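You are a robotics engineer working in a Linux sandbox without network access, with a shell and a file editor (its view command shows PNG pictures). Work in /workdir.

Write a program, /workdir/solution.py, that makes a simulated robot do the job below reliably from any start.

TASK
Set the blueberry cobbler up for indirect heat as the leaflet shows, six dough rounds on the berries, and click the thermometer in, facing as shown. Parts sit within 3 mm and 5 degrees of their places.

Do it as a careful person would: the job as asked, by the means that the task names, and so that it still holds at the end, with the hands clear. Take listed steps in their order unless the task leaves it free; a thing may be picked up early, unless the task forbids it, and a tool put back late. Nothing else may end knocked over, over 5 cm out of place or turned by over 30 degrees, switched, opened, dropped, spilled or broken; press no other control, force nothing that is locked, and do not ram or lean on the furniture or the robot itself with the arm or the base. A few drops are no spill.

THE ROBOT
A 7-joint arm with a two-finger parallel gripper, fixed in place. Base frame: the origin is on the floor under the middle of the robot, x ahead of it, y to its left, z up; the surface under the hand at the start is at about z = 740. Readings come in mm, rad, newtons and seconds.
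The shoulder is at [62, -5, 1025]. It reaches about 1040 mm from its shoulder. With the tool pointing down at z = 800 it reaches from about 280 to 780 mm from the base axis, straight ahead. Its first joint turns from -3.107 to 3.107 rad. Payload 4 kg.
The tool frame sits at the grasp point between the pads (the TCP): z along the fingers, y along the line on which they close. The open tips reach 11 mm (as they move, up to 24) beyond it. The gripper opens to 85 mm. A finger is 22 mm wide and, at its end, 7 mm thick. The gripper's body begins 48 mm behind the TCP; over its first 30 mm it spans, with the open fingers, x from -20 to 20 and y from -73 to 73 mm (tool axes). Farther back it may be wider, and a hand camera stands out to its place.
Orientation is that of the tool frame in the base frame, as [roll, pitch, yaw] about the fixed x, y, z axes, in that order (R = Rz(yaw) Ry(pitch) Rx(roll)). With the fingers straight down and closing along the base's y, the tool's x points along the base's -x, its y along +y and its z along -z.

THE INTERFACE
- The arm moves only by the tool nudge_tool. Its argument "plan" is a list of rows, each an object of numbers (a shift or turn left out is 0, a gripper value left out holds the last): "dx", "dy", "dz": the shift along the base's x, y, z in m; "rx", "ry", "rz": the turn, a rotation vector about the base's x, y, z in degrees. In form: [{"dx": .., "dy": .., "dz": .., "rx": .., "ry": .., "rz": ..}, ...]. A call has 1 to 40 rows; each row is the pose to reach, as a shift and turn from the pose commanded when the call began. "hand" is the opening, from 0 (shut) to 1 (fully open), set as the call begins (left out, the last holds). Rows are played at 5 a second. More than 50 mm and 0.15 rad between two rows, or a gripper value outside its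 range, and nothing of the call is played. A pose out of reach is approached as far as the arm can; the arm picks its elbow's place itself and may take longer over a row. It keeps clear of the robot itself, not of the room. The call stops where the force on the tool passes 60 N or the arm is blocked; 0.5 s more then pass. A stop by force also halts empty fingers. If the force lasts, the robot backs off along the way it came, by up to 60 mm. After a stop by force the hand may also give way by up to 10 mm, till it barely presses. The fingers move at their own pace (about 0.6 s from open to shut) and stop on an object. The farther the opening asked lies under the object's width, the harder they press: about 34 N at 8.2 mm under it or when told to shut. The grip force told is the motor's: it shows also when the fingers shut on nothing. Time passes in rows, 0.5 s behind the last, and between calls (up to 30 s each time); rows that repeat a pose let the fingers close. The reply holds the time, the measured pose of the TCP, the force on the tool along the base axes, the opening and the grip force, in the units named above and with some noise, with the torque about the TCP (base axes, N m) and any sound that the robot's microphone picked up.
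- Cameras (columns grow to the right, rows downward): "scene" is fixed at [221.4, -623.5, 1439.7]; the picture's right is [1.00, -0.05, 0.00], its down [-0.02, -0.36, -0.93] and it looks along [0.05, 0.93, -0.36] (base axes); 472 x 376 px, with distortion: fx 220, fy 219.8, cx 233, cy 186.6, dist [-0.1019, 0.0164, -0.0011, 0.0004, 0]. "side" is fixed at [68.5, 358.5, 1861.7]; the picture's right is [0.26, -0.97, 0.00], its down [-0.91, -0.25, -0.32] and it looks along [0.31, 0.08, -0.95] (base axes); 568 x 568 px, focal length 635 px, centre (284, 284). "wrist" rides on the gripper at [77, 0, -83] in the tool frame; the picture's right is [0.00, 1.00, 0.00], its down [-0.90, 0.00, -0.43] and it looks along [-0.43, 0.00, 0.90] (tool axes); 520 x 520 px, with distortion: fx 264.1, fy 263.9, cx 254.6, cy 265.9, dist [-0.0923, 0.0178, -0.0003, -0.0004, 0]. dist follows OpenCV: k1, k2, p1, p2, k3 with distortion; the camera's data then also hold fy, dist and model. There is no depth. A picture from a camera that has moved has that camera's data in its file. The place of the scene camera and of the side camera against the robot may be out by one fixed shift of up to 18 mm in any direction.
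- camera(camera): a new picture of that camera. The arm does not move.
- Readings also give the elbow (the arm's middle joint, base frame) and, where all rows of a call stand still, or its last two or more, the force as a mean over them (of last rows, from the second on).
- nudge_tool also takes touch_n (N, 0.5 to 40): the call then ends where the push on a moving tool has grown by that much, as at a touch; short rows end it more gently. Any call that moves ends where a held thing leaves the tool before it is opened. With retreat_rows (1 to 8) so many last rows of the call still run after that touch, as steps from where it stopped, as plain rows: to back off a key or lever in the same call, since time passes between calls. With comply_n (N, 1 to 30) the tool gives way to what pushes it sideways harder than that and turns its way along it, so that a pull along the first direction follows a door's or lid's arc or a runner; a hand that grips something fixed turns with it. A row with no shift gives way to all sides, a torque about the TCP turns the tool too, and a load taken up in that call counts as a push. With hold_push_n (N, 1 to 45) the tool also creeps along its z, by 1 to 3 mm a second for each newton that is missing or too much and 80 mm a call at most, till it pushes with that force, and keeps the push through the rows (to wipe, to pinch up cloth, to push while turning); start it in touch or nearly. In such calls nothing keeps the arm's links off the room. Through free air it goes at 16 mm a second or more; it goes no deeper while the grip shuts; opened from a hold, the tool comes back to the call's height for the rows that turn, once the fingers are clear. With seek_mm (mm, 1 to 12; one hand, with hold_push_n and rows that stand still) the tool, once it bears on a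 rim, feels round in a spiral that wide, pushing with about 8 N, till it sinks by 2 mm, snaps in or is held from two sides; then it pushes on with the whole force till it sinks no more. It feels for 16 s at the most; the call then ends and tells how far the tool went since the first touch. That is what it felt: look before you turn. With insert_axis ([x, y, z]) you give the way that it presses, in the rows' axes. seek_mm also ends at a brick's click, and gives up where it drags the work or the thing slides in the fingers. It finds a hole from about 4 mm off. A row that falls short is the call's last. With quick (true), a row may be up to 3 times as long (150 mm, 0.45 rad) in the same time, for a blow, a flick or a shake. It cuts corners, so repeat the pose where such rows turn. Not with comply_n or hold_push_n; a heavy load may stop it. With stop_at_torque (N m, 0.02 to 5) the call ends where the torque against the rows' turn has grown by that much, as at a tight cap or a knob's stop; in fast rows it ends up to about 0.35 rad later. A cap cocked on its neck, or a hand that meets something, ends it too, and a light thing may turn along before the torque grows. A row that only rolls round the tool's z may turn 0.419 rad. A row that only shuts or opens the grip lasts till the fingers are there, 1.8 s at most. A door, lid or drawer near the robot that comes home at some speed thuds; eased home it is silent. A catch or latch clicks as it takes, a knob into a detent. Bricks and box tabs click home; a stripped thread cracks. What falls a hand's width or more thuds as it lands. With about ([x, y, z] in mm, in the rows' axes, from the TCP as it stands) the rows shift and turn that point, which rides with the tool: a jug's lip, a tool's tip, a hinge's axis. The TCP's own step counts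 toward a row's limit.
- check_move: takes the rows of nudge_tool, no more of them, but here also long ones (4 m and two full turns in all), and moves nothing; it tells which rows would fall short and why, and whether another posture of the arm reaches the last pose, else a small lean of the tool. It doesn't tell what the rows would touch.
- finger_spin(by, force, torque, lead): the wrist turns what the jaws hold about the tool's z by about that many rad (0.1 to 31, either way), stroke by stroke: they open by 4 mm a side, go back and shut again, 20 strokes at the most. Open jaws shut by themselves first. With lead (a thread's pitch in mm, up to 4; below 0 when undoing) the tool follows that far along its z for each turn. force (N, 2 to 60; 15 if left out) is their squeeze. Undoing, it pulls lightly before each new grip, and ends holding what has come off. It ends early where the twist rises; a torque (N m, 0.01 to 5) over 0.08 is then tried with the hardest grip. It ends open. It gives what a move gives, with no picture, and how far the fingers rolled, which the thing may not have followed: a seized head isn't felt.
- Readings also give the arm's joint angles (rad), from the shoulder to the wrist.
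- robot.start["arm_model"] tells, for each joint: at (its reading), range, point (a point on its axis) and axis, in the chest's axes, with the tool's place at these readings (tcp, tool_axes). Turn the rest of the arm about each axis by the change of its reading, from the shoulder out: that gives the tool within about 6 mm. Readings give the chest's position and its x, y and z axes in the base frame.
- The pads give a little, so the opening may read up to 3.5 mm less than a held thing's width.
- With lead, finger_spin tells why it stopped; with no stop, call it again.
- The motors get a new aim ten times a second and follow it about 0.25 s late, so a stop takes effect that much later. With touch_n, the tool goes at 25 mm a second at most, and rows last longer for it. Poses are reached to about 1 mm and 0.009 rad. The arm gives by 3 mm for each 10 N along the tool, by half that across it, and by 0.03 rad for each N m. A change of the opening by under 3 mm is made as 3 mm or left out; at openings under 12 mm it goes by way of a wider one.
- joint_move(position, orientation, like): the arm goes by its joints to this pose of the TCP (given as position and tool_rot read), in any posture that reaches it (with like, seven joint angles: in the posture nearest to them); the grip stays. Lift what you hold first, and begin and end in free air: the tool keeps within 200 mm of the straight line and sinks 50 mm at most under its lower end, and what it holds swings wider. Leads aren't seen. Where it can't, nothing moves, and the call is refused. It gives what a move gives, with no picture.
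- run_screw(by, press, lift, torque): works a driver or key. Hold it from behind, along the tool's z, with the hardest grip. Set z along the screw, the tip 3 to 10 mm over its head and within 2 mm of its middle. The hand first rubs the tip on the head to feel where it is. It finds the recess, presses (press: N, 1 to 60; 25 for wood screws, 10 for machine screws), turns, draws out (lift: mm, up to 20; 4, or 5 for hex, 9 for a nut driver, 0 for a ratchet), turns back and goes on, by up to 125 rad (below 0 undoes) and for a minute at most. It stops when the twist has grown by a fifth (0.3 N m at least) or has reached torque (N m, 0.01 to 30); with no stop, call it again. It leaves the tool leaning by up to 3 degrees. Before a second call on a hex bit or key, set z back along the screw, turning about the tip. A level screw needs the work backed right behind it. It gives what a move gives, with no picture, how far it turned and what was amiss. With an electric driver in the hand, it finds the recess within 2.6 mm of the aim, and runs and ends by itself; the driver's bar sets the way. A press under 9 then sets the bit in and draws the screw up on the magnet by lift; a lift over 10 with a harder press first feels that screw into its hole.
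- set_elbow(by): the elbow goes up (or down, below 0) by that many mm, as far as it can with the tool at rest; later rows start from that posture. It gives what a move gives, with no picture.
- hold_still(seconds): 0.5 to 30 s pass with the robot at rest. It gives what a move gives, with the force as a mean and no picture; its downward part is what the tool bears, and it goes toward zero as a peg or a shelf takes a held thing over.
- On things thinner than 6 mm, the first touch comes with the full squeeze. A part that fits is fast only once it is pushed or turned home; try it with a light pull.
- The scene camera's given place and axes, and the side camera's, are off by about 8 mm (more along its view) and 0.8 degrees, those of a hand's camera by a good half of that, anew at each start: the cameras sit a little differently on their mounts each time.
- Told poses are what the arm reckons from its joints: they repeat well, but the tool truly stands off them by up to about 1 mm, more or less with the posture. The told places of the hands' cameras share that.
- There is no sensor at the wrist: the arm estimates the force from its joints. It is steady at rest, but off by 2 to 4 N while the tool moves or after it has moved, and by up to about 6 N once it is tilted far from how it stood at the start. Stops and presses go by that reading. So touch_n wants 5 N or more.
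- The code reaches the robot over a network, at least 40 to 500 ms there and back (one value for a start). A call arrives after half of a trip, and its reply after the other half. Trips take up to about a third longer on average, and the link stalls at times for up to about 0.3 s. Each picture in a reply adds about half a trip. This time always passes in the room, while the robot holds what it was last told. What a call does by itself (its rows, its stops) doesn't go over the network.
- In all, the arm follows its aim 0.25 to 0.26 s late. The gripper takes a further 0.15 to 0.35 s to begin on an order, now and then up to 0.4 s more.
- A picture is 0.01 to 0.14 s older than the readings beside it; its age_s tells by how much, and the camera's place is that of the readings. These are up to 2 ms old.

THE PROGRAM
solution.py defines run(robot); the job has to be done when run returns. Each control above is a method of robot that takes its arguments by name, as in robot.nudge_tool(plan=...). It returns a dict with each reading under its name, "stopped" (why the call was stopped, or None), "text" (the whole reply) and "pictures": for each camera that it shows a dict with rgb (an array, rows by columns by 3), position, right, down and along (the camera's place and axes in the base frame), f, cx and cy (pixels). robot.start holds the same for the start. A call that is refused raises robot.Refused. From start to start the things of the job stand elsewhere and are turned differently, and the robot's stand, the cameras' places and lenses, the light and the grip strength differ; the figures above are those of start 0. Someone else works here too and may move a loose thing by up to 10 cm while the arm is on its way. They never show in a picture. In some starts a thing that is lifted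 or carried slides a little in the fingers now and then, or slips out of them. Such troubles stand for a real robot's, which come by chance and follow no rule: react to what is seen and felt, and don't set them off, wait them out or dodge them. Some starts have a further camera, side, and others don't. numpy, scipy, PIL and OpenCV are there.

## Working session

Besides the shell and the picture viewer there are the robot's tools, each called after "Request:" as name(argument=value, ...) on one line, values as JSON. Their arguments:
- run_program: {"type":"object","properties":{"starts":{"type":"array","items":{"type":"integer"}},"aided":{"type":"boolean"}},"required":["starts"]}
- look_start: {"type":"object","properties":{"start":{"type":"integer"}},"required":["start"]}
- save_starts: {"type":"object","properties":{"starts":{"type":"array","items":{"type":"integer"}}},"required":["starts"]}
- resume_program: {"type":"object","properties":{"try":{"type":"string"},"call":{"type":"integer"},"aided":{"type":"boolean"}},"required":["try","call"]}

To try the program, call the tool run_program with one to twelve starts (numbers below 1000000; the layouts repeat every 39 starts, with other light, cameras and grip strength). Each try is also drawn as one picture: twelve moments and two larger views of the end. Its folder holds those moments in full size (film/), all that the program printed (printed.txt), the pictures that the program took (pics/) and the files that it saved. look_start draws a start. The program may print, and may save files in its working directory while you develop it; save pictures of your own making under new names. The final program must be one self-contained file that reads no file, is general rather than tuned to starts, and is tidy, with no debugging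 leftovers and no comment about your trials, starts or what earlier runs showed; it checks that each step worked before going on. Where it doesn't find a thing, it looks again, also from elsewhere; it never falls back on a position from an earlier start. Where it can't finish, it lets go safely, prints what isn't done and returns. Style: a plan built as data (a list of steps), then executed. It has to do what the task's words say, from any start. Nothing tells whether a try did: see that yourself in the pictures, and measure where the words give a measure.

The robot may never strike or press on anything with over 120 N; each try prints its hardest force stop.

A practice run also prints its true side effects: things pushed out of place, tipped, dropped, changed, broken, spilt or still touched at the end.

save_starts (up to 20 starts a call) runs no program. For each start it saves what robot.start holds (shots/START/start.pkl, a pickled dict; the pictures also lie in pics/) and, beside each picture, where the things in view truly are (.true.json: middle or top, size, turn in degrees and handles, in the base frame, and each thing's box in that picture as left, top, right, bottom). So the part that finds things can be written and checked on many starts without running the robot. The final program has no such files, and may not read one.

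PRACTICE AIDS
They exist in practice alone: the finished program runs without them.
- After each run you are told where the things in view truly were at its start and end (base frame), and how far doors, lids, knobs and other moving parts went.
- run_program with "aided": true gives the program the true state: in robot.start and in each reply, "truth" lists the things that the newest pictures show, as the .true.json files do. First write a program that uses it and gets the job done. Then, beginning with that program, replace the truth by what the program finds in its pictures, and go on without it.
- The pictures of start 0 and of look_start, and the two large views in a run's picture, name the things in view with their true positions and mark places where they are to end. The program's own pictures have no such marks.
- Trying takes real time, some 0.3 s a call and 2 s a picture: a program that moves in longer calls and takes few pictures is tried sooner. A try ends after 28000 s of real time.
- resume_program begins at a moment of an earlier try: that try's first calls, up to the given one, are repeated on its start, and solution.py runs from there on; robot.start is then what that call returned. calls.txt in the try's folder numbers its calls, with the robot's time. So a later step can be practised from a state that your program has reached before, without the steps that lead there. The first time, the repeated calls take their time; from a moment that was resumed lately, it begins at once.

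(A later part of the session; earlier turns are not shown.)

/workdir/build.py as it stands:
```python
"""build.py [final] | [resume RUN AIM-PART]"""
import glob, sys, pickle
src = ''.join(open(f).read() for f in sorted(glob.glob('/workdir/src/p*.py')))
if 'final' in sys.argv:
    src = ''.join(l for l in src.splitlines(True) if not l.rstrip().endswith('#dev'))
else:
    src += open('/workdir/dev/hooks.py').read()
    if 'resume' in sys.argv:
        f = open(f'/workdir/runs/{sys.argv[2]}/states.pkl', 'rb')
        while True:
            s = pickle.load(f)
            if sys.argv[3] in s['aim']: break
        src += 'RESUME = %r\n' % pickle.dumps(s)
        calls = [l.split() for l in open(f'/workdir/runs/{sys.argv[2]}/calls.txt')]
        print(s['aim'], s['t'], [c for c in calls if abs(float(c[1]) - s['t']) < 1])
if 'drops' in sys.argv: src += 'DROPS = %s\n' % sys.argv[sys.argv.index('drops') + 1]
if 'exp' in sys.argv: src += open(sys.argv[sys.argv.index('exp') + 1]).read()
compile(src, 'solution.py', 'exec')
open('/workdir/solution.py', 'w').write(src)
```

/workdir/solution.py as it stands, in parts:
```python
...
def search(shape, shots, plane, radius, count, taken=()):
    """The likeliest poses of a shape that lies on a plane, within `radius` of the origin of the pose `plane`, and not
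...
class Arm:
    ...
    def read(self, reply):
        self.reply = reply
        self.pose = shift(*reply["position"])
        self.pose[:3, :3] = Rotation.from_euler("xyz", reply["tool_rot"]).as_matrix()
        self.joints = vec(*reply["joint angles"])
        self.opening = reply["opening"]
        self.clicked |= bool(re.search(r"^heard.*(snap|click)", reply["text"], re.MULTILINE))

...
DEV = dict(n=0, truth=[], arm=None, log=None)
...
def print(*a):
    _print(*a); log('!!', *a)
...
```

```bash
cd /workdir && cat src/p2_vision.py
```

```text
# ---------------------------------------------------------------------------------------------------- pictures

def warmth(rgb):
    return 250 * (rgb[..., :1] - rgb[..., 2:]) / (rgb.sum(-1, keepdims=True) + 40)


CUES = {
    "dark": lambda rgb: -rgb.mean(-1, keepdims=True),
    "bright": lambda rgb: rgb[..., :2].mean(-1, keepdims=True),
    "steel": lambda rgb: 2 * rgb[..., 2:],
    "copper": lambda rgb: 2 * (rgb[..., :1] - rgb[..., 2:]),
    "dough": lambda rgb: rgb @ np.float32([[-.8], [2.1], [-.9]]),
    "warm": warmth,
    "blue": lambda rgb: -warmth(rgb),
    "any": lambda rgb: rgb / 3 ** .5,
}
AXES = (1, 0), (0, 1)


def sample(image, pixels):
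    """The picture's values at any array of pixel places; channels make the last axis."""
    flat = pixels.reshape(-1, pixels.shape[-2], 2).astype(np.float32)
    values = cv2.remap(image, flat, None, cv2.INTER_LINEAR, borderMode=cv2.BORDER_REPLICATE)
    return values.reshape(*pixels.shape[:-1], -1)


class Shot:
    """A picture of the wrist camera. `mount` is how the camera truly sits, against its told pose."""

    def __init__(self, picture, opening, mount):
        self.rgb = np.asarray(picture["rgb"], np.float32)
        self.focal = vec(picture["f"], picture.get("fy", picture["f"]))
        self.centre = vec(picture["cx"], picture["cy"])
        self.distortion = vec(*picture.get("dist", np.zeros(5)))
        self.told = shift(*picture["position"])
        self.told[:3, :3] = Rotation.from_matrix(np.c_[picture["right"], picture["down"], picture["along"]]).as_matrix()
        self.tool = self.told @ inverse(CAMERA)
        self.opening = opening
        self.cues, self.slopes = {}, {}
        self.seat(mount)

    def seat(self, mount):
        """Takes on the camera's mount (None while unknown) and masks the hand out."""
        self.pose = self.told if mount is None else self.told @ mount
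        self.eye = place(self.pose)
        self.free = np.zeros(self.rgb.shape[:2], np.uint8)
        self.free[5:-5, 5:-5] = 1
        rim = 56 if mount is None else 9
        blocks = [[(x, y, z) for x in (-24, 24) for y in (-40, 40) for z in (-48, -70)]]
        sections = finger_sections(self.opening)[:-1]
        for side in (-1, 1):
            for pair in zip(sections, sections[1:]):
                blocks.append([(x * half, side * y, z) for z, half, *ys in pair for y in ys for x in (-1, 1)])
        for block in blocks:
            hull = cv2.convexHull(self.project(apply(self.tool, block)).astype(np.int32))
            cv2.fillConvexPoly(self.free, hull, 0)
            cv2.polylines(self.free, [hull], True, 0, rim)

    def project(self, points):
        c = (points - self.eye) @ self.pose[:3, :3]
        x, y = (c[..., i] / np.maximum(c[..., 2], 1) for i in (0, 1))
        k1, k2, p1, p2, k3 = self.distortion
        r2 = np.minimum(x * x + y * y, 4)
        g = 1 + r2 * (k1 + r2 * (k2 + r2 * k3))
        return self.centre + self.focal * np.stack([x * g + 2 * p1 * x * y + p2 * (r2 + 2 * x * x),
                                                    y * g + 2 * p2 * x * y + p1 * (r2 + 2 * y * y)], -1)

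    def rays(self, pixels):
        """The lines of sight through pixels, in the camera's axes."""
        flat = ((pixels - self.centre) / self.focal).reshape(-1, 1, 2)
        ideal = cv2.undistortPointsIter(flat, np.eye(3), self.distortion, None, None, (3, 30, 1e-9))[:, 0]
        return unit(np.c_[ideal, np.ones(len(ideal))])

    def shows(self, pixels):
        column, row = (np.clip(pixels[..., i], 0, self.free.shape[1 - i] - 1).astype(int) for i in (0, 1))
        return self.free[row, column] > 0

    def colours(self, points):
        """The colours of those of the points that are in view."""
        pixels = self.project(points)
        return sample(self.rgb, pixels)[self.shows(pixels)]

    def cue(self, name):
        if name not in self.cues:
            self.cues[name] = cv2.GaussianBlur(CUES[name](self.rgb), (0, 0), .6)
        return self.cues[name]

    def slope(self, cue, pixels, normals):
        """How steeply the cue falls along `normals`; for "any", how steeply the colour changes."""
        if cue not in self.slopes:
            self.slopes[cue] = [cv2.Sobel(self.cue(cue), cv2.CV_32F, *order, scale=-1 / 8) for order in AXES]
        fall = sum(sample(self.slopes[cue][i], pixels) * normals[:, None, i, None] for i in (0, 1))
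        return np.linalg.norm(fall, axis=-1) if cue == "any" else fall[..., 0]


# ---------------------------------------------------------------------------------------------------- shapes

# Points along a part's edges, each with the edge's direction and the way outwards, in which the `cue` falls. A `rib`
# of that half-width falls on both sides. The edge is only seen where the line of sight, outwards over upwards, has
# a slope within `view`.
Edges = namedtuple("Edges", "points along outward cue rib view")
# A shape's `edges` are a list of those, or a function that gives the list for the place of the eye.
Shape = namedtuple("Shape", "name edges size symmetry")
ALWAYS, FROM_INSIDE = (-np.inf, np.inf), (-np.inf, 0)


def line(a, b, cue, rib=0., view=ALWAYS, spacing=6.):
    a, b = vec(*a), vec(*b)
    count = max(2, int(np.linalg.norm(b - a) / spacing))
    along = np.tile(unit(b - a), (count, 1))
    points = a + (b - a) * ((np.arange(count) + .5) / count)[:, None]
    return Edges(points, along, unit(np.cross(along, UP)), cue, rib, view)


def arc(centre, radius, cue, rib=0., view=ALWAYS, span=(0, 360), spacing=2.):
    count = max(2, int(np.radians(span[1] - span[0]) * radius / spacing))
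    angle = np.radians(span[0] + (span[1] - span[0]) * (np.arange(count) + .5) / count)
    outward = np.c_[np.cos(angle), np.sin(angle), 0 * angle]
    return Edges(vec(*centre) + radius * outward, np.cross(UP, outward), outward, cue, rib, view)


def join(*pieces):
    return Edges(*(np.vstack([piece[i] for piece in pieces]) for i in range(3)), *pieces[0][3:])


def outline(a, b, z, corner, *style):
    """A rectangle of half-sizes a and b with round corners."""
    pieces = []
    for k, (x, y) in enumerate([(a, b), (b, a)] * 2):
        quarter = turn("z", 90 * k)
        pieces.append(line(*apply(quarter, [(x, corner - y, z), (x, y - corner, z)]), *style, spacing=4.))
        if corner:
            middle = apply(quarter, (x - corner, y - corner, z))
            pieces.append(arc(middle, corner, *style, span=(90 * k, 90 * k + 90), spacing=4.))
    return join(*pieces)


ROUND_BODY = np.vstack([arc((0, 0, z), radius, "dough").points for z, radius in ((-10, 21.3), (2, 22.6), (10, 20.5))])


def round_edges(eye):
    """The edges that a dough round shows to the eye: its silhouette, and where a face meets the side."""
    flat = unit(ROUND_BODY - eye) @ np.linalg.svd(eye[None])[2][1:].T
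    ring = cv2.convexHull(flat.astype(np.float32), returnPoints=False)[:, 0]
    ring = np.r_[ring, ring[0]]
    run = np.r_[0, np.cumsum(np.linalg.norm(np.diff(flat[ring], axis=0), axis=1))]
    points = np.stack([np.interp(np.linspace(0, run[-1], 61)[1:], run, values) for values in ROUND_BODY[ring].T], 1)
    edges = [Edges(points, unit(np.roll(points, 1, 0) - np.roll(points, -1, 0)), unit(points), "dough", 0, ALWAYS)]
    if abs(unit(eye)[2]) > .5:
        z, radius = (10, 19.95) if eye[2] > 0 else (-10, 20.65)
        edges.append(arc((0, 0, z), radius, "bright", 0, (.15, np.inf)))
    return edges


GRATE_TOP, SOCKET_TOP = 18., 34.
SOCKET_PLACE = vec(130.5, -78, SOCKET_TOP)
GRATE = Shape("grate", [
    outline(145.7, 95.9, 16.6, 0, "dark", 0, FROM_INSIDE),
    join(*[line((x, -62, 17.6), (x, 62, 17.6), "steel", 4.5, spacing=12.) for x in np.arange(-6, 7) * 20.1]),
], (146, 96, 26), 180)
SOCKET = Shape("socket", [arc((0, 0, 0), 10.3, "any", spacing=1.5), arc((0, 0, -2.2), 3.3, "dark", spacing=.8)],
               (11, 11, 0), 0)
SHIELD = Shape("heat shield", [
    outline(112.2, 77.2, 19.6, 9, "warm", 0, FROM_INSIDE),
    outline(113.5, 78.5, 19.8, 10, "bright", 1.1),
], (115, 80, 20), 180)
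TRIVET = Shape("trivet", [
    outline(107, 72, 25.2, 0, "any", 1.4),
    join(*[line((x, -66, 28.2), (x, 66, 28.2), "any", 1.3, spacing=8.) for x in np.arange(-4, 5) * 22]),
], (110, 75, 30), 180)
HELD_TRIVET = TRIVET._replace(edges=[edges._replace(rib=rib) for edges, rib in zip(TRIVET.edges, (2.4, 1.6))])
SHIELD_RIM = SHIELD._replace(edges=[outline(113.5, 78.5, 19.8, 10, "copper", 1.3)])
TRIVET_FRAME = TRIVET._replace(edges=[outline(107, 72, 25.2, 0, "steel", 1.6)])
TRIVET_FRONT = TRIVET._replace(edges=[
    line((-104, -72.3, 25.2), (104, -72.3, 25.2), "steel", 1.6, spacing=4.),
    join(*[line((x, -67, 28.2), (x, -55, 28.2), "steel", 1.6, spacing=2.) for x in np.arange(-4, 5) * 22],
         *[line((x, -68, 25.2), (x, -44, 25.2), "steel", 1.6, spacing=1.) for x in (-107, 107)])])
DISH = Shape("dish", [
    outline(91, 62.7, 48.7, 21, "blue", 2.6),
    join(*[line((x, -14, 46), (x, 14, 46), "blue", 4., spacing=4.) for x in (-121, 121)],
         *[line((97 * s, y, 46), (110 * s, y, 46), "blue", 4., spacing=4.) for s in (-1, 1) for y in (-24, 24)]),
], (127, 65, 52), 180)
ROUND = Shape("dough round", round_edges, (22, 22, 10), 0)
ROUND_FROM_AFAR = ROUND._replace(edges=[arc((0, 0, 9.5), 21, "dough")])
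ROUND_ON_EDGE = Shape("round on its edge", [outline(11, 22, 0, 5, "dough")], (11, 22, 0), 180)
ROUND_FACE = ROUND._replace(edges=[arc((0, 0, 10), 20.9, "dough", 0, (-np.inf, -.22), spacing=1.),
                                   arc((0, 0, 10), 20.3, "bright", 0, (.15, np.inf), spacing=1.)])
DIAL = Shape("dial", [arc((0, 0, 7), 21.3, "any")], (23, 23, 7), 0)
STEM = [line((25, 0, 0), (34, 0, 0), "any", 3.8, spacing=.7), line((42, 0, 0), (51, 0, 0), "any", 2.8, spacing=.7),
        join(*[line((38, 4.5 * s, 1), (38, 7.5 * s, 1), "any", 2.3, spacing=.5) for s in (-1, 1)])]
THERMOMETER = Shape("thermometer", DIAL.edges + STEM, (54, 23, 7), 360)
COLLAR = [join(*[line(*[(x, 8 * side * np.sin(b), 8 * np.cos(b)) for b in (a, a + .2)], "any")
                 for side in (-1, 1) for a in np.arange(*span, .2)]) for x, span in ((39.5, (.4, 1.3)), (34.5, (1.9, 2.6)))]
TIP = join(*[line((52.5, 2.5 * side, 0), (55.3, .3 * side, 0), "any", spacing=.4) for side in (-1, 1)])
HELD_THERMOMETER = THERMOMETER._replace(edges=[arc((0, 0, 7), 21, "any", spacing=4.), *STEM[:2], *COLLAR, TIP])
BOARD = Shape("board", [outline(115, 65, 7.5, 0, "warm")], (115, 65, 8), 180)
BLOCK = Shape("block", [outline(30, 30, 22, 0, "any"), arc((0, 0, 22), 4, "dark", spacing=1.5)], (30, 30, 22), 90)
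SHEET = [(-210, 0, 0), (210, 0, 0), (210, 135, 265), (-210, 135, 265)]
LEAFLET = Shape("leaflet", [line(SHEET[i], SHEET[(i + 1) % 4], "steel", spacing=12.) for i in range(4)],
                (210, 30, 265), 360)
LEAFLET_FOOT = LEAFLET._replace(edges=LEAFLET.edges[:1])


# ---------------------------------------------------------------------------------------------------- finding things

# `support` is the share of the edge in view that the pictures bear out, `doubt` the worst error to expect of the place.
Sighting = namedtuple("Sighting", "pose support doubt")
UNSEEN = Sighting(None, 0., np.inf)
Match = namedtuple("Match", "shot points normals found weight")

FLAT = vec(30, 30, .01, .01, .01, 15)
LEVEL = vec(30, 30, 10, .01, .01, 15)
LOOSE = vec(30, 30, 10, 15, 15, 15)
NO_SPIN = vec(1, 1, 1, 1, 1, .001)
AS_IT_IS, UPSIDE_DOWN = np.eye(4), turn("x", 180)
STEEP = 40.


def hidden(eye, points, blockers):
    """Which of the points lie behind the top of one of the blockers, given as (pose, size)."""
    behind = np.zeros(len(points), bool)
    for pose, (a, b, top) in blockers:
        start, ends = apply(inverse(pose), eye), apply(inverse(pose), points)
        share = (top - start[2]) / np.minimum(ends[:, 2] - start[2], -1e-6)
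        cross = start + (ends - start) * share[:, None]
        behind |= (share < 1) & (abs(cross[:, 0]) < a + 2) & (abs(cross[:, 1]) < b + 2)
    return behind


def match_edges(shot, edges, pose, reach, blockers=()):
    """Looks for each edge point in the picture, up to `reach` pixels to either side of where it should be."""
    points, along, outward = apply(pose, edges.points), edges.along @ pose[:3, :3].T, edges.outward @ pose[:3, :3].T
    pixels = shot.project(points)
    way = unit(shot.project(points + along) - pixels)
    normals = np.c_[way[:, 1], -way[:, 0]]
    normals *= np.where(((shot.project(points + outward) - pixels) * normals).sum(1) < 0, -1, 1)[:, None]
    across = unit(np.cross(along, points - shot.eye))
    half = abs(((shot.project(points + edges.rib * across) - pixels) * normals).sum(1))[:, None]
    seen = shot.shows(pixels + normals * (half + 1)) & shot.shows(pixels - normals * (half + 1))
    seen &= ~hidden(shot.eye, points, blockers)
    sight = shot.eye - points
    slant = (sight * outward).sum(1) / (abs(sight @ pose[:3, 2]) + 1e-6)
    seen &= (edges.view[0] < slant) & (slant < edges.view[1])
    if not seen.any():
        return None
    pixels, normals, half = pixels[seen], normals[seen], half[seen]
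    steps = np.arange(-reach - .5, reach + .6, .5)
    strength = shot.slope(edges.cue, pixels[:, None] + normals[:, None] * (steps + half)[..., None], normals)
    if edges.rib:
        other = shot.slope(edges.cue, pixels[:, None] + normals[:, None] * (steps - half)[..., None], -normals)
        strength = (np.sqrt(np.maximum(strength, 0) + 1) + np.sqrt(np.maximum(other, 0) + 1)) ** 2 / 4 - 1
    peaks = (strength[:, 1:-1] >= strength[:, :-2]) & (strength[:, 1:-1] > strength[:, 2:])
    best = np.argmax(peaks * strength[:, 1:-1] / (1 + (steps[1:-1] / reach) ** 2), 1)
    rows = np.arange(len(best))
    left, top, right = (strength[rows, best + k] for k in range(3))
    offset = steps[best + 1] + np.clip(.25 * (left - right) / np.minimum(left - 2 * top + right, -1e-6), -.5, .5)
    weight = peaks[rows, best] * np.clip((top - 1.5) / 3, 0, 1)
    return Match(shot, edges.points[seen], normals, (pixels * normals).sum(1) + offset, weight)


def misses(matches, pose):
    return np.concatenate([(m.shot.project(apply(pose, m.points)) * m.normals).sum(1) - m.found for m in matches])


def fit(shape, shots, guess, freedom=FLAT, reach=6., blockers=(), pivot=None):
    """Moves a shape from `guess` onto its edges in the pictures. `freedom` tells how far it may be off: three shifts
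    and three turns, in its own frame or that of the `pivot`."""
    pivot = guess if pivot is None else pivot
    rest = inverse(pivot) @ guess
    step = np.zeros(6)
    while True:
        pose = pivot @ twist(step) @ rest
        matches = [match_edges(shot, edges, pose, reach, blockers) for shot in shots for edges in (
            shape.edges(apply(inverse(pose), shot.eye)) if callable(shape.edges) else shape.edges)]
        matches = [m for m in matches if m is not None]
        if not matches:
            return Sighting(guess, 0., np.inf)
        weight = np.concatenate([m.weight for m in matches])
        miss = misses(matches, pose)
        slopes = np.stack([misses(matches, pivot @ twist(step + .05 * e) @ rest) - miss for e in np.eye(6)], 1) / .05
        change = np.zeros(6)
        for _ in range(4):
            trust = weight / (1 + ((miss + slopes @ change) / (reach / 3.5)) ** 2) ** 2
            normal = slopes.T * trust @ slopes + np.diag(freedom ** -2.)
            change = -np.linalg.solve(normal, slopes.T @ (trust * miss) + step / freedom ** 2)
        step += change
        if reach <= 2:
            support = np.mean(weight * (abs(miss + slopes @ change) < 1))
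            doubt = np.sqrt(np.linalg.eigvalsh(np.linalg.inv(normal)[:3, :3]).max())
            return Sighting(pivot @ twist(step) @ rest, support, doubt)
        reach *= .8


def plan_view(shots, cue, plane, extent, cell):
    """The direction of the cue's edges, as complex numbers, on a grid in the x and y of the pose `plane`."""
    ticks = np.arange(-extent, extent, cell)
    grid = apply(plane, np.stack([*np.meshgrid(ticks, ticks), np.zeros((len(ticks),) * 2)], -1))
    total, weights = 0, 1e-9
    for shot in shots:
        pixels = shot.project(grid)
        image = cv2.GaussianBlur(sample(shot.cue(cue), pixels), (0, 0), .6)
        fall = -(cv2.Sobel(image, cv2.CV_32F, 1, 0) + 1j * cv2.Sobel(image, cv2.CV_32F, 0, 1)) / 8
        if cue == "any":
            fall = (fall ** 2).sum(-1)
        sharpness = apply(inverse(plane), shot.eye)[2] * 300 ** 2 / np.linalg.norm(grid - shot.eye, axis=-1) ** 3
        weight = shot.shows(pixels) * sharpness ** 2
        total = total + weight * fall / (abs(fall) + (16 if cue == "any" else 4))
        weights = weights + weight
    return total / weights


def search(shape, shots, plane, radius, count, taken=()):
    """The likeliest poses of a shape that lies on a plane, within `radius` of the origin of the pose `plane`, and not
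    in one of the `taken` places, given as (pose, size)."""
    cell = 3. if max(shape.size) > 80 else 2.
    extent = radius + np.hypot(*shape.size[:2]) + 10
    top = plane @ shift(z=shape.edges[0].points[0, 2])
    views = {cue: plan_view(shots, cue, top, extent, cell) for cue in {edges.cue for edges in shape.edges}}
    side = len(next(iter(views.values())))
    size = (fft.next_fast_len(side),) * 2
    spectra = {cue: fft.fft2(view.astype(np.complex64), size) for cue, view in views.items()}
    best, angles = np.full((side, side), -1.), np.zeros((side, side))
    for angle in np.arange(0, max(shape.symmetry, 1), 1.2 * np.degrees(cell / np.hypot(*shape.size[:2])) * 1.5):
        overlap = 0
        for edges in shape.edges:
            spin = np.exp(1j * np.radians(angle))
            points, outward = (spin * (v[:, 0] + 1j * v[:, 1]) for v in (edges.points, edges.outward))
            template = np.zeros(size, np.complex64)
            for way in (outward, -outward) if edges.rib else (outward,):
                cells = (points + edges.rib * way) / cell
                index = np.round(cells.imag).astype(int), np.round(cells.real).astype(int)
                np.add.at(template, index, (way ** 2 if edges.cue == "any" else way) / (2 if edges.rib else 1))
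            overlap = overlap + spectra[edges.cue] * np.conj(fft.fft2(template))
        score = fft.ifft2(overlap).real[:side, :side]
        angles[score > best] = angle
        best = np.maximum(best, score)
    x, y = np.meshgrid(*[np.arange(side) * cell - extent] * 2)
    best[np.hypot(x, y) > radius] = -1
    for pose, size in taken:
        local = apply(inverse(pose) @ plane, np.stack([x, y, 0 * x], -1))
        best[(abs(local[..., :2]) < vec(*size[:2]) + min(shape.size[:2]) / 2).all(-1)] = -1
    poses = []
    for _ in range(count):
        at = np.unravel_index(best.argmax(), best.shape)
        if best[at] <= 0:
            break
        poses.append(plane @ shift(x[at], y[at]) @ turn("z", angles[at]))
        best[np.hypot(x - x[at], y - y[at]) < 15] = -1
    return poses


def best_pair(shots, shape, pose):
    """Two shots that show a shape at this pose large and complete, if possible from places well apart."""
    points = apply(pose, shape.edges[0].points)

    def worth(shot):
        sight = shot.eye - place(pose)
        return shot.shows(shot.project(points)).mean() ** 3 * sight[2] / np.linalg.norm(sight) ** 3
    first, *others = sorted(shots, key=worth, reverse=True)
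    others.sort(key=lambda shot: worth(shot) * min(np.linalg.norm(shot.eye - first.eye) + 20, 120), reverse=True)
    return [first, *others[:1]]


def best_fit(shape, shots, guesses, *how):
    return max((fit(shape, shots, guess, *how) for guess in guesses), key=attrgetter("support"), default=UNSEEN)


def fit_grate(shape, shots, centre, radius, freedom):
    """Finds the grate near `centre`. A fit may catch on the next bar or the frame's inner edge, so it tries those."""
    best = best_fit(shape, shots, search(shape, shots, shift(*centre), radius, 4), freedom)
    while best.pose is not None:
        guesses = [best.pose @ shift(x, y) for x, y in product((-20, 0, 20), (-10, 0, 10)) if x or y]
        other = best_fit(shape, shots, guesses, freedom)
        if other.support < best.support + .02:
            break
        best = other
    return best


def fit_round(shots, guess, sides):
    """Fits a round with one of these sides up. One that doesn't fit well at once may lean in any direction."""
    best = fit(ROUND, shots, guess, LOOSE * NO_SPIN)
    if not .4 < best.support < .9 or STEEP < tilt(guess) < 180 - STEEP:
        return best
    upright = shift(*place(best.pose)) @ turn("z", yaw(guess))
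    leans = [upright, *(upright @ turn(turn("z", angle)[:3, 0], 20) for angle in range(0, 360, 45))]
    other = best_fit(ROUND, shots, [lean @ side for lean in leans for side in sides], LOOSE * NO_SPIN, 4.)
    return other if other.support > best.support + .02 else best


def shows_underside(shots, pose):
    """Whether a round that lies flat is upside down: its underside is a little wider than its top."""
    wider = []
    for shot in shots:
        face = fit(ROUND_FACE, [shot], pose, FLAT * NO_SPIN, 3.).pose
        pixel = np.linalg.norm(shot.eye - place(face)) / shot.focal[0]
        matches = [match_edges(shot, edges, face, 2.5) for edges in ROUND_FACE.edges]
        wider += [-pixel * np.median(misses([m], face)[m.weight > .5]) for m in matches if m and (m.weight > .5).sum() > 6]
    return len(wider) > 1 and np.mean(wider) > .13


def true_side_up(shots, pose, before):
    """Which way up a fallen round is: told by its face where it lies flat, by how it was before where it stands."""
    upright = pose if tilt(pose) < 90 else pose @ UPSIDE_DOWN
    if tilt(upright) < 1:
        over = shows_underside(shots, upright)
    else:
        over = tilt(upright) > STEEP and upright[:3, 2] @ before[:3, 2] < 0
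    return upright @ UPSIDE_DOWN if over else upright


def tumbled(shape, shots, foot, radius):
    """Likely poses of a large part that has fallen and may lean on something, near a point on the table."""
    sightings = []
    for height, slope in product((15, 35, 55, 75), (0, 12, 24, 36)):
        for angle in np.linspace(0, 360, max(slope // 2, 1), endpoint=False):
            plane = shift(*foot + height * UP) @ turn(turn("z", angle)[:3, 0], slope)
            sightings += [fit(shape, shots, guess, LOOSE, 8.) for guess in search(shape, shots[:1], plane, radius, 1)]
    sightings.sort(key=attrgetter("support"), reverse=True)
    return [fit(shape, shots, sighting.pose, LOOSE, 12.).pose for sighting in sightings[:10]]


def tumbled_rounds(shots, foot, radius, heights):
    """Likely poses of a round that has fallen and may stand on its edge or lean on something."""
    poses = []
    for plane in (shift(*foot + height * UP) for height in heights):
        poses += [pose @ turn("y", angle) for pose in search(ROUND_ON_EDGE, shots, plane, radius, 8)
                  for angle in (60, 90, -60)]
        poses += search(ROUND_FROM_AFAR, shots, plane, radius, 8)
    return [pose for pose in poses if any(is_dough(shot, pose) for shot in shots)]


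def top_colours(shot, pose, height, radius):
    rings = [arc((0, 0, height), radius * share, "any", spacing=1.).points for share in (.25, .5, .75, 1)]
    return shot.colours(apply(pose, np.vstack(rings)))


def is_dough(shot, pose):
    """Whether the top is pale yellow, or as nearly so as it can look where the picture is burnt out."""
    colours = top_colours(shot, shift(*place(pose)), 10 * abs(pose[2, 2]), 12)
    if not len(colours):
        return False
    red, green, blue = np.median(colours, 0)
    return green - blue > (2 if green > 253 else .05 * green) and red - green < .6 * (green - blue)


def shows_print(shot, pose):
    """Whether the thermometer's side that the pose calls its top is the printed one rather than the plain back."""
    grey = top_colours(shot, pose, 7, 16).mean(1)
    return np.percentile(abs(np.diff(grey)), 93) > .08 * np.median(grey)


def plain_discs(shot, radius, height):
    """Poses that a plain disc at about this height would have, if it were one of the smooth ovals in the picture."""
    image = cv2.GaussianBlur(shot.rgb, (0, 0), .8)
    rough = np.linalg.norm([cv2.Sobel(image, cv2.CV_32F, *order, scale=1 / 8) for order in AXES], axis=(0, 3))
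    poses = []
    for limit in (2.5, 5):
        smooth = cv2.morphologyEx(np.uint8(rough < limit) * shot.free, cv2.MORPH_OPEN, np.ones((3, 3), np.uint8))
        for contour in cv2.findContours(smooth, cv2.RETR_LIST, cv2.CHAIN_APPROX_NONE)[0]:
            if not 40 < len(contour) < 400:
                continue
            rays = shot.rays(contour[:, 0].astype(float)) @ shot.pose[:3, :3].T
            sight = unit(rays.mean(0))
            far = (height - shot.eye[2]) / sight[2]
            if not 0 < far < 600:
                continue
            u = unit(np.cross(sight, (1, 0, 0)))
            v = np.cross(sight, u)
            flat = far * rays / (rays @ sight)[:, None] @ np.c_[u, v]
            (x, y), axes, angle = cv2.fitEllipse(flat.astype(np.float32))
            aligned = np.exp(-1j * np.radians(angle)) * (flat - (x, y)) @ (1, 1j)
            ragged = np.std(2 * np.hypot(aligned.real / axes[0], aligned.imag / axes[1]))
            minor, major = vec(*axes) + 4 * far / shot.focal[0]
            if ragged > .08 or abs(major / 2 / radius - 1) > .15:
                continue
            aside = (u * np.cos(np.radians(angle)) + v * np.sin(np.radians(angle))) * np.sqrt(major ** 2 - minor ** 2)
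            poses += [shift(*shot.eye + far * sight + x * u + y * v)
                      @ turn(np.cross(UP, normal), np.degrees(np.arccos(normal[2])))
                      for normal in (unit(side * aside - minor * sight) for side in (-1, 1)) if normal[2] > .6]
    return poses


def aim_stem(shots, dial):
    """Turns a lying thermometer about its dial to where the stem shows best, and tells how well it shows."""
    poses = np.array([dial @ turn("z", a) @ turn("y", b) for a in range(0, 360, 3) for b in (-8, 0, 8)])
    if tilt(dial) > 22:
        poses = poses[poses[:, 2, 0] > .85 * np.sin(np.radians(tilt(dial)))]
    total = 0
    for shot in shots:
        contrasts = []
        for edges in STEM:
            points = edges.points @ poses[:, :3, :3].transpose(0, 2, 1) + poses[:, None, :3, 3]
            along = edges.along @ poses[:, :3, :3].transpose(0, 2, 1)
            aside = unit(np.cross(along, points - shot.eye)) * (edges.rib + 2.2)
            middle, left, right = (sample(shot.rgb, shot.project(points + k * aside)) for k in (0, 1, -1))
            ridge = np.maximum(((middle - left) * (middle - right)).sum(-1), 0) ** .5
            contrast = np.minimum(3 * ridge / ((middle + left + right).mean(-1) + 1), .6)
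            contrasts.append((contrast * shot.shows(shot.project(points))).mean(1))
        total = total + np.mean(np.sqrt(contrasts), 0) ** 2 / len(shots)
    return poses[total.argmax()], total.max()


def fit_thermometer(shots, guess):
    """Fits a lying thermometer: the dial first, then the stem."""
    dial = fit(DIAL, shots, guess, vec(10, 10, 5, 5, 5, .01), 5.)
    pose, stem = aim_stem(shots, dial.pose)
    whole = fit(THERMOMETER, shots, pose, vec(10, 10, 5, 2, 2, 5), 3.)
    return whole._replace(support=(dial.support + whole.support) / 2 * min(stem / .25, 1))
```

```bash
cd /workdir && python3 build.py final && wc solution.py && awk 'length>120{print FILENAME": "FNR": "length}' solution.py | wc -l; python3 -m pyflakes solution.py 2>&1 | head; python3 -c "import pylint" ; python3 -c "import pycodestyle"; cat dev/ed.py; cat dev/rep.py
```

```text
 1816 11580 91882 solution.py
14
python3.13: No module named pyflakes
def sub(p, old, new, end=None):
    s=open(p).read()
    if end is not None:
        i=s.index(old); j=s.index(end,i) if end else len(s); s=s[:i]+new+s[j:]
    else:
        assert old in s, old; s=s.replace(old,new)
    open(p,'w').write(s)
P1,P2,PC,P3,P4,P5,P6,P7,P8=sorted(__import__('glob').glob('/workdir/src/p*.py'))
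HK='/workdir/dev/hooks.py'
"""rep.py RUNPREFIX [-v]: compact report of runs"""
import glob,sys,re,pickle,numpy as np,os
np.set_printoptions(precision=1,suppress=True,linewidth=200)
for d in sorted(glob.glob('/workdir/runs/'+sys.argv[1]+'*')):
    if not os.path.exists(d+'/log.txt'): print(d,'no log'); continue
    L=open(d+'/log.txt').read().splitlines(); print('#####',d[14:],L[-2][:60] if len(L)>1 else '')
    step=''; RS=[]
    for l in L:
        show=False
        if l.startswith('=='): step=l[3:28]; moves=0; continue
        m=re.search(r'err \[(.*?)\]',l); e=np.array(m.group(1).split(),float) if m else None
        if l.startswith('  shut') and 33<float(l.split()[1])<44: RS.append(l.split()[1][:-1]+'/'+l.split()[2][:-1])
        if l.startswith('!!') and 'Done' not in l or re.search('nudge|lost|elbow|refused|poke',l) and 'snap' not in l and not ('nudge' in l and ('thermo' in step and 'changed' in l or 'dough' in step and 'row 3: the held' in l)): show=True
        if ' hold ' in l and ('True' in l or 'None' in l or (e is not None and abs(e).max()>3)): show=True
        if re.search(r'#\d+ near',l) and e is not None and abs(e).max()>2: show=True
        if ' sits ' in l and float(l.split('miss ')[1].split()[0])>2.1: show=True
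        if '  grip ' in l and (max(map(float,l.split('(')[1].strip(')').split()))>1.5): show=True
        if ' down ' in l and abs(float(l.split()[3]))>1.7: show=True
        if '  way ' in l and float(l.split()[-1])<10: show=True
        if '  tip ' in l and float(l.split(']')[0].split()[-1])>-7.1: show=True
        if 'snap' in l: print('  snap',l.split('(')[3][:-1])
        if show: print(step[4:].ljust(20),l.strip()[:150])

    print('  rounds',*RS)
    f=open(d+'/shots.pkl','rb')
    while True:
        try: last=pickle.load(f)
        except EOFError: break
    T=last['truth']; g=[t for t in T if 'baking' in t['name']]
    if g:
        g=g[0]; a=np.radians(g['yaw']); R=np.array([[np.cos(a),np.sin(a)],[-np.sin(a),np.cos(a)]]); out=[]
        for t in T:
            p=R@(np.array(t['centre'])-g['centre'])[:2]+(14,0); k=t['name'].split()[-1]
            if k=='round': p=p-(np.clip(np.round(p[0]/56),-1,1)*56,np.sign(p[1])*28)
            elif k=='thermometer': p=p-(144.5,-78)
            elif k not in('shield','trivet','dish'): continue
            out.append('%s %.1f z%d'%(k[:3],np.hypot(*p),t['centre'][2])+('' if k=='round' else ' a%d'%((t['yaw']-g['yaw']+(180 if k[1]=='h' and k[0]=='t' else 90))%(360 if k=='thermometer' else 180)-(180 if k=='thermometer' else 90)))+(' TILT%d'%t['tilt'] if t['tilt']>1 else ''))
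        print('  END',' | '.join(out))Traceback (most recent call last):
  File "<string>", line 1, in <module>
    import pylint
ModuleNotFoundError: No module named 'pylint'
Traceback (most recent call last):
  File "<string>", line 1, in <module>
    import pycodestyle
ModuleNotFoundError: No module named 'pycodestyle'
```

```bash
cd /workdir && cat > dev/lint.py <<'EOF'
import ast, re, collections
s=open('/workdir/solution.py').read(); t=ast.parse(s)
loads=collections.Counter()
for n in ast.walk(t):
    if isinstance(n,ast.Name) and isinstance(n.ctx,ast.Load): loads[n.id]+=1
    if isinstance(n,ast.Attribute) and isinstance(n.ctx,ast.Load): loads[n.attr]+=1
for n in ast.walk(t):
    if isinstance(n,(ast.FunctionDef,ast.ClassDef)) and not loads[n.name] and not n.name.startswith('__'): print('unused def',n.name)
    if isinstance(n,(ast.Import,ast.ImportFrom)):
        for a in n.names:
            if not loads[a.asname or a.name]: print('unused import',a.name)
    if isinstance(n,ast.Attribute) and isinstance(n.ctx,ast.Store) and not loads[n.attr]: print('unused attr',n.attr)
for n in t.body:
    if isinstance(n,ast.Assign):
        for x in ast.walk(n):
            if isinstance(x,ast.Name) and isinstance(x.ctx,ast.Store) and not loads[x.id]: print('unused global',x.id)
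for f in ast.walk(t):
    if isinstance(f,ast.FunctionDef):
        L={x.id for x in ast.walk(f) if isinstance(x,ast.Name) and isinstance(x.ctx,ast.Load)}
        S={x.id for x in ast.walk(f) if isinstance(x,ast.Name) and isinstance(x.ctx,ast.Store)}|{a.arg for a in f.args.args}
        for v in S-L-{'_','self'}: print('unused local',f.name,v)
import builtins
defined=set(dir(builtins))|{x.id for x in ast.walk(t) if isinstance(x,ast.Name) and isinstance(x.ctx,ast.Store)}|{a.arg for a in ast.walk(t) if isinstance(a,ast.arg)}|{n.name for n in ast.walk(t) if isinstance(n,(ast.FunctionDef,ast.ClassDef,ast.ExceptHandler))}|{a.asname or a.name for n in ast.walk(t) if isinstance(n,(ast.Import,ast.ImportFrom)) for a in n.names}
for n in ast.walk(t):
    if isinstance(n,ast.Name) and n.id not in defined: print('UNDEFINED',n.id,n.lineno)
for i,l in enumerate(s.splitlines(),1):
    if len(l)>120: print(i,len(l),l.strip()[:150])
    if re.search(r'\bdev|DEV|\blog\(',l): print('DEV',i,l)
EOF
python3 dev/lint.py
```

```text
unused import partial
357 124 for side in (-1, 1) for a in np.arange(*span, .2)]) for x, span in ((39.5, (.4, 1.3)), (34.5, (1.9, 2.6)))]
562 123 wider += [-pixel * np.median(misses([m], face)[m.weight > .5]) for m in matches if m and (m.weight > .5).sum() > 6]
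676 121 # ---------------------------------------------------------------------------------------------------- the camera's mount
680 134 sift, matcher, features, pairs = cv2.SIFT_create(900, contrastThreshold=.02, enable_precise_upscale=True), cv2.BFMatcher(), {}, []
701 125 a, b = np.einsum("nij,nj->ni", poses[i, :3, :3], rays_a[use]), np.einsum("nij,nj->ni", poses[j, :3, :3], rays_b[use])
705 130 return (base * normal).sum(1) / sine / (np.hypot(far_a, far_b) + 1e-9) * shots[0].focal[0], np.minimum(far_a, far_b), sine
918 124 for enter, cost in ((58, 0), (50, .3)) for past, shallow in ((6, 0), (0, .5)) for lean in range(25, 195, 13)]
920 121 for enter, cost in ((36, 1.5), (29, 1.8)) for past, shallow in ((4, 0), (-6, .4)) for towards in (90, -90)]
1157 121 """Poses to look for a thing at: where it was, and then where it seems to be from higher up and from all over."""
1198 128 best = best_fit(GRATE, [shot], search(GRATE, [shot], shift(*foot + 620 * ahead), 350, 3), vec(30, 30, 10, 1, 1, 15))
1219 124 sockets = [fit(SOCKET, close, end @ shift(*SOCKET_PLACE), vec(1, 1, .1, .01, .01, .01), 3.).support for end in ends]
1521 126 spots.sort(key=lambda spot: abs(np.linalg.norm(spot - SHOULDER) - 650) / 20 - clearances(spot, solids[1:], 80.).min())
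1530 121 """Lays a thing that lies awkwardly flat on the table. A small one may be let go tipped up, to drop flat. A round
1536 123 grips, goals = STEEP_GRIPS + EDGE_GRIPS, tipped(thing, self.free_places(thing)[:40], (0, 18, 36, 90, 100, 180))
```

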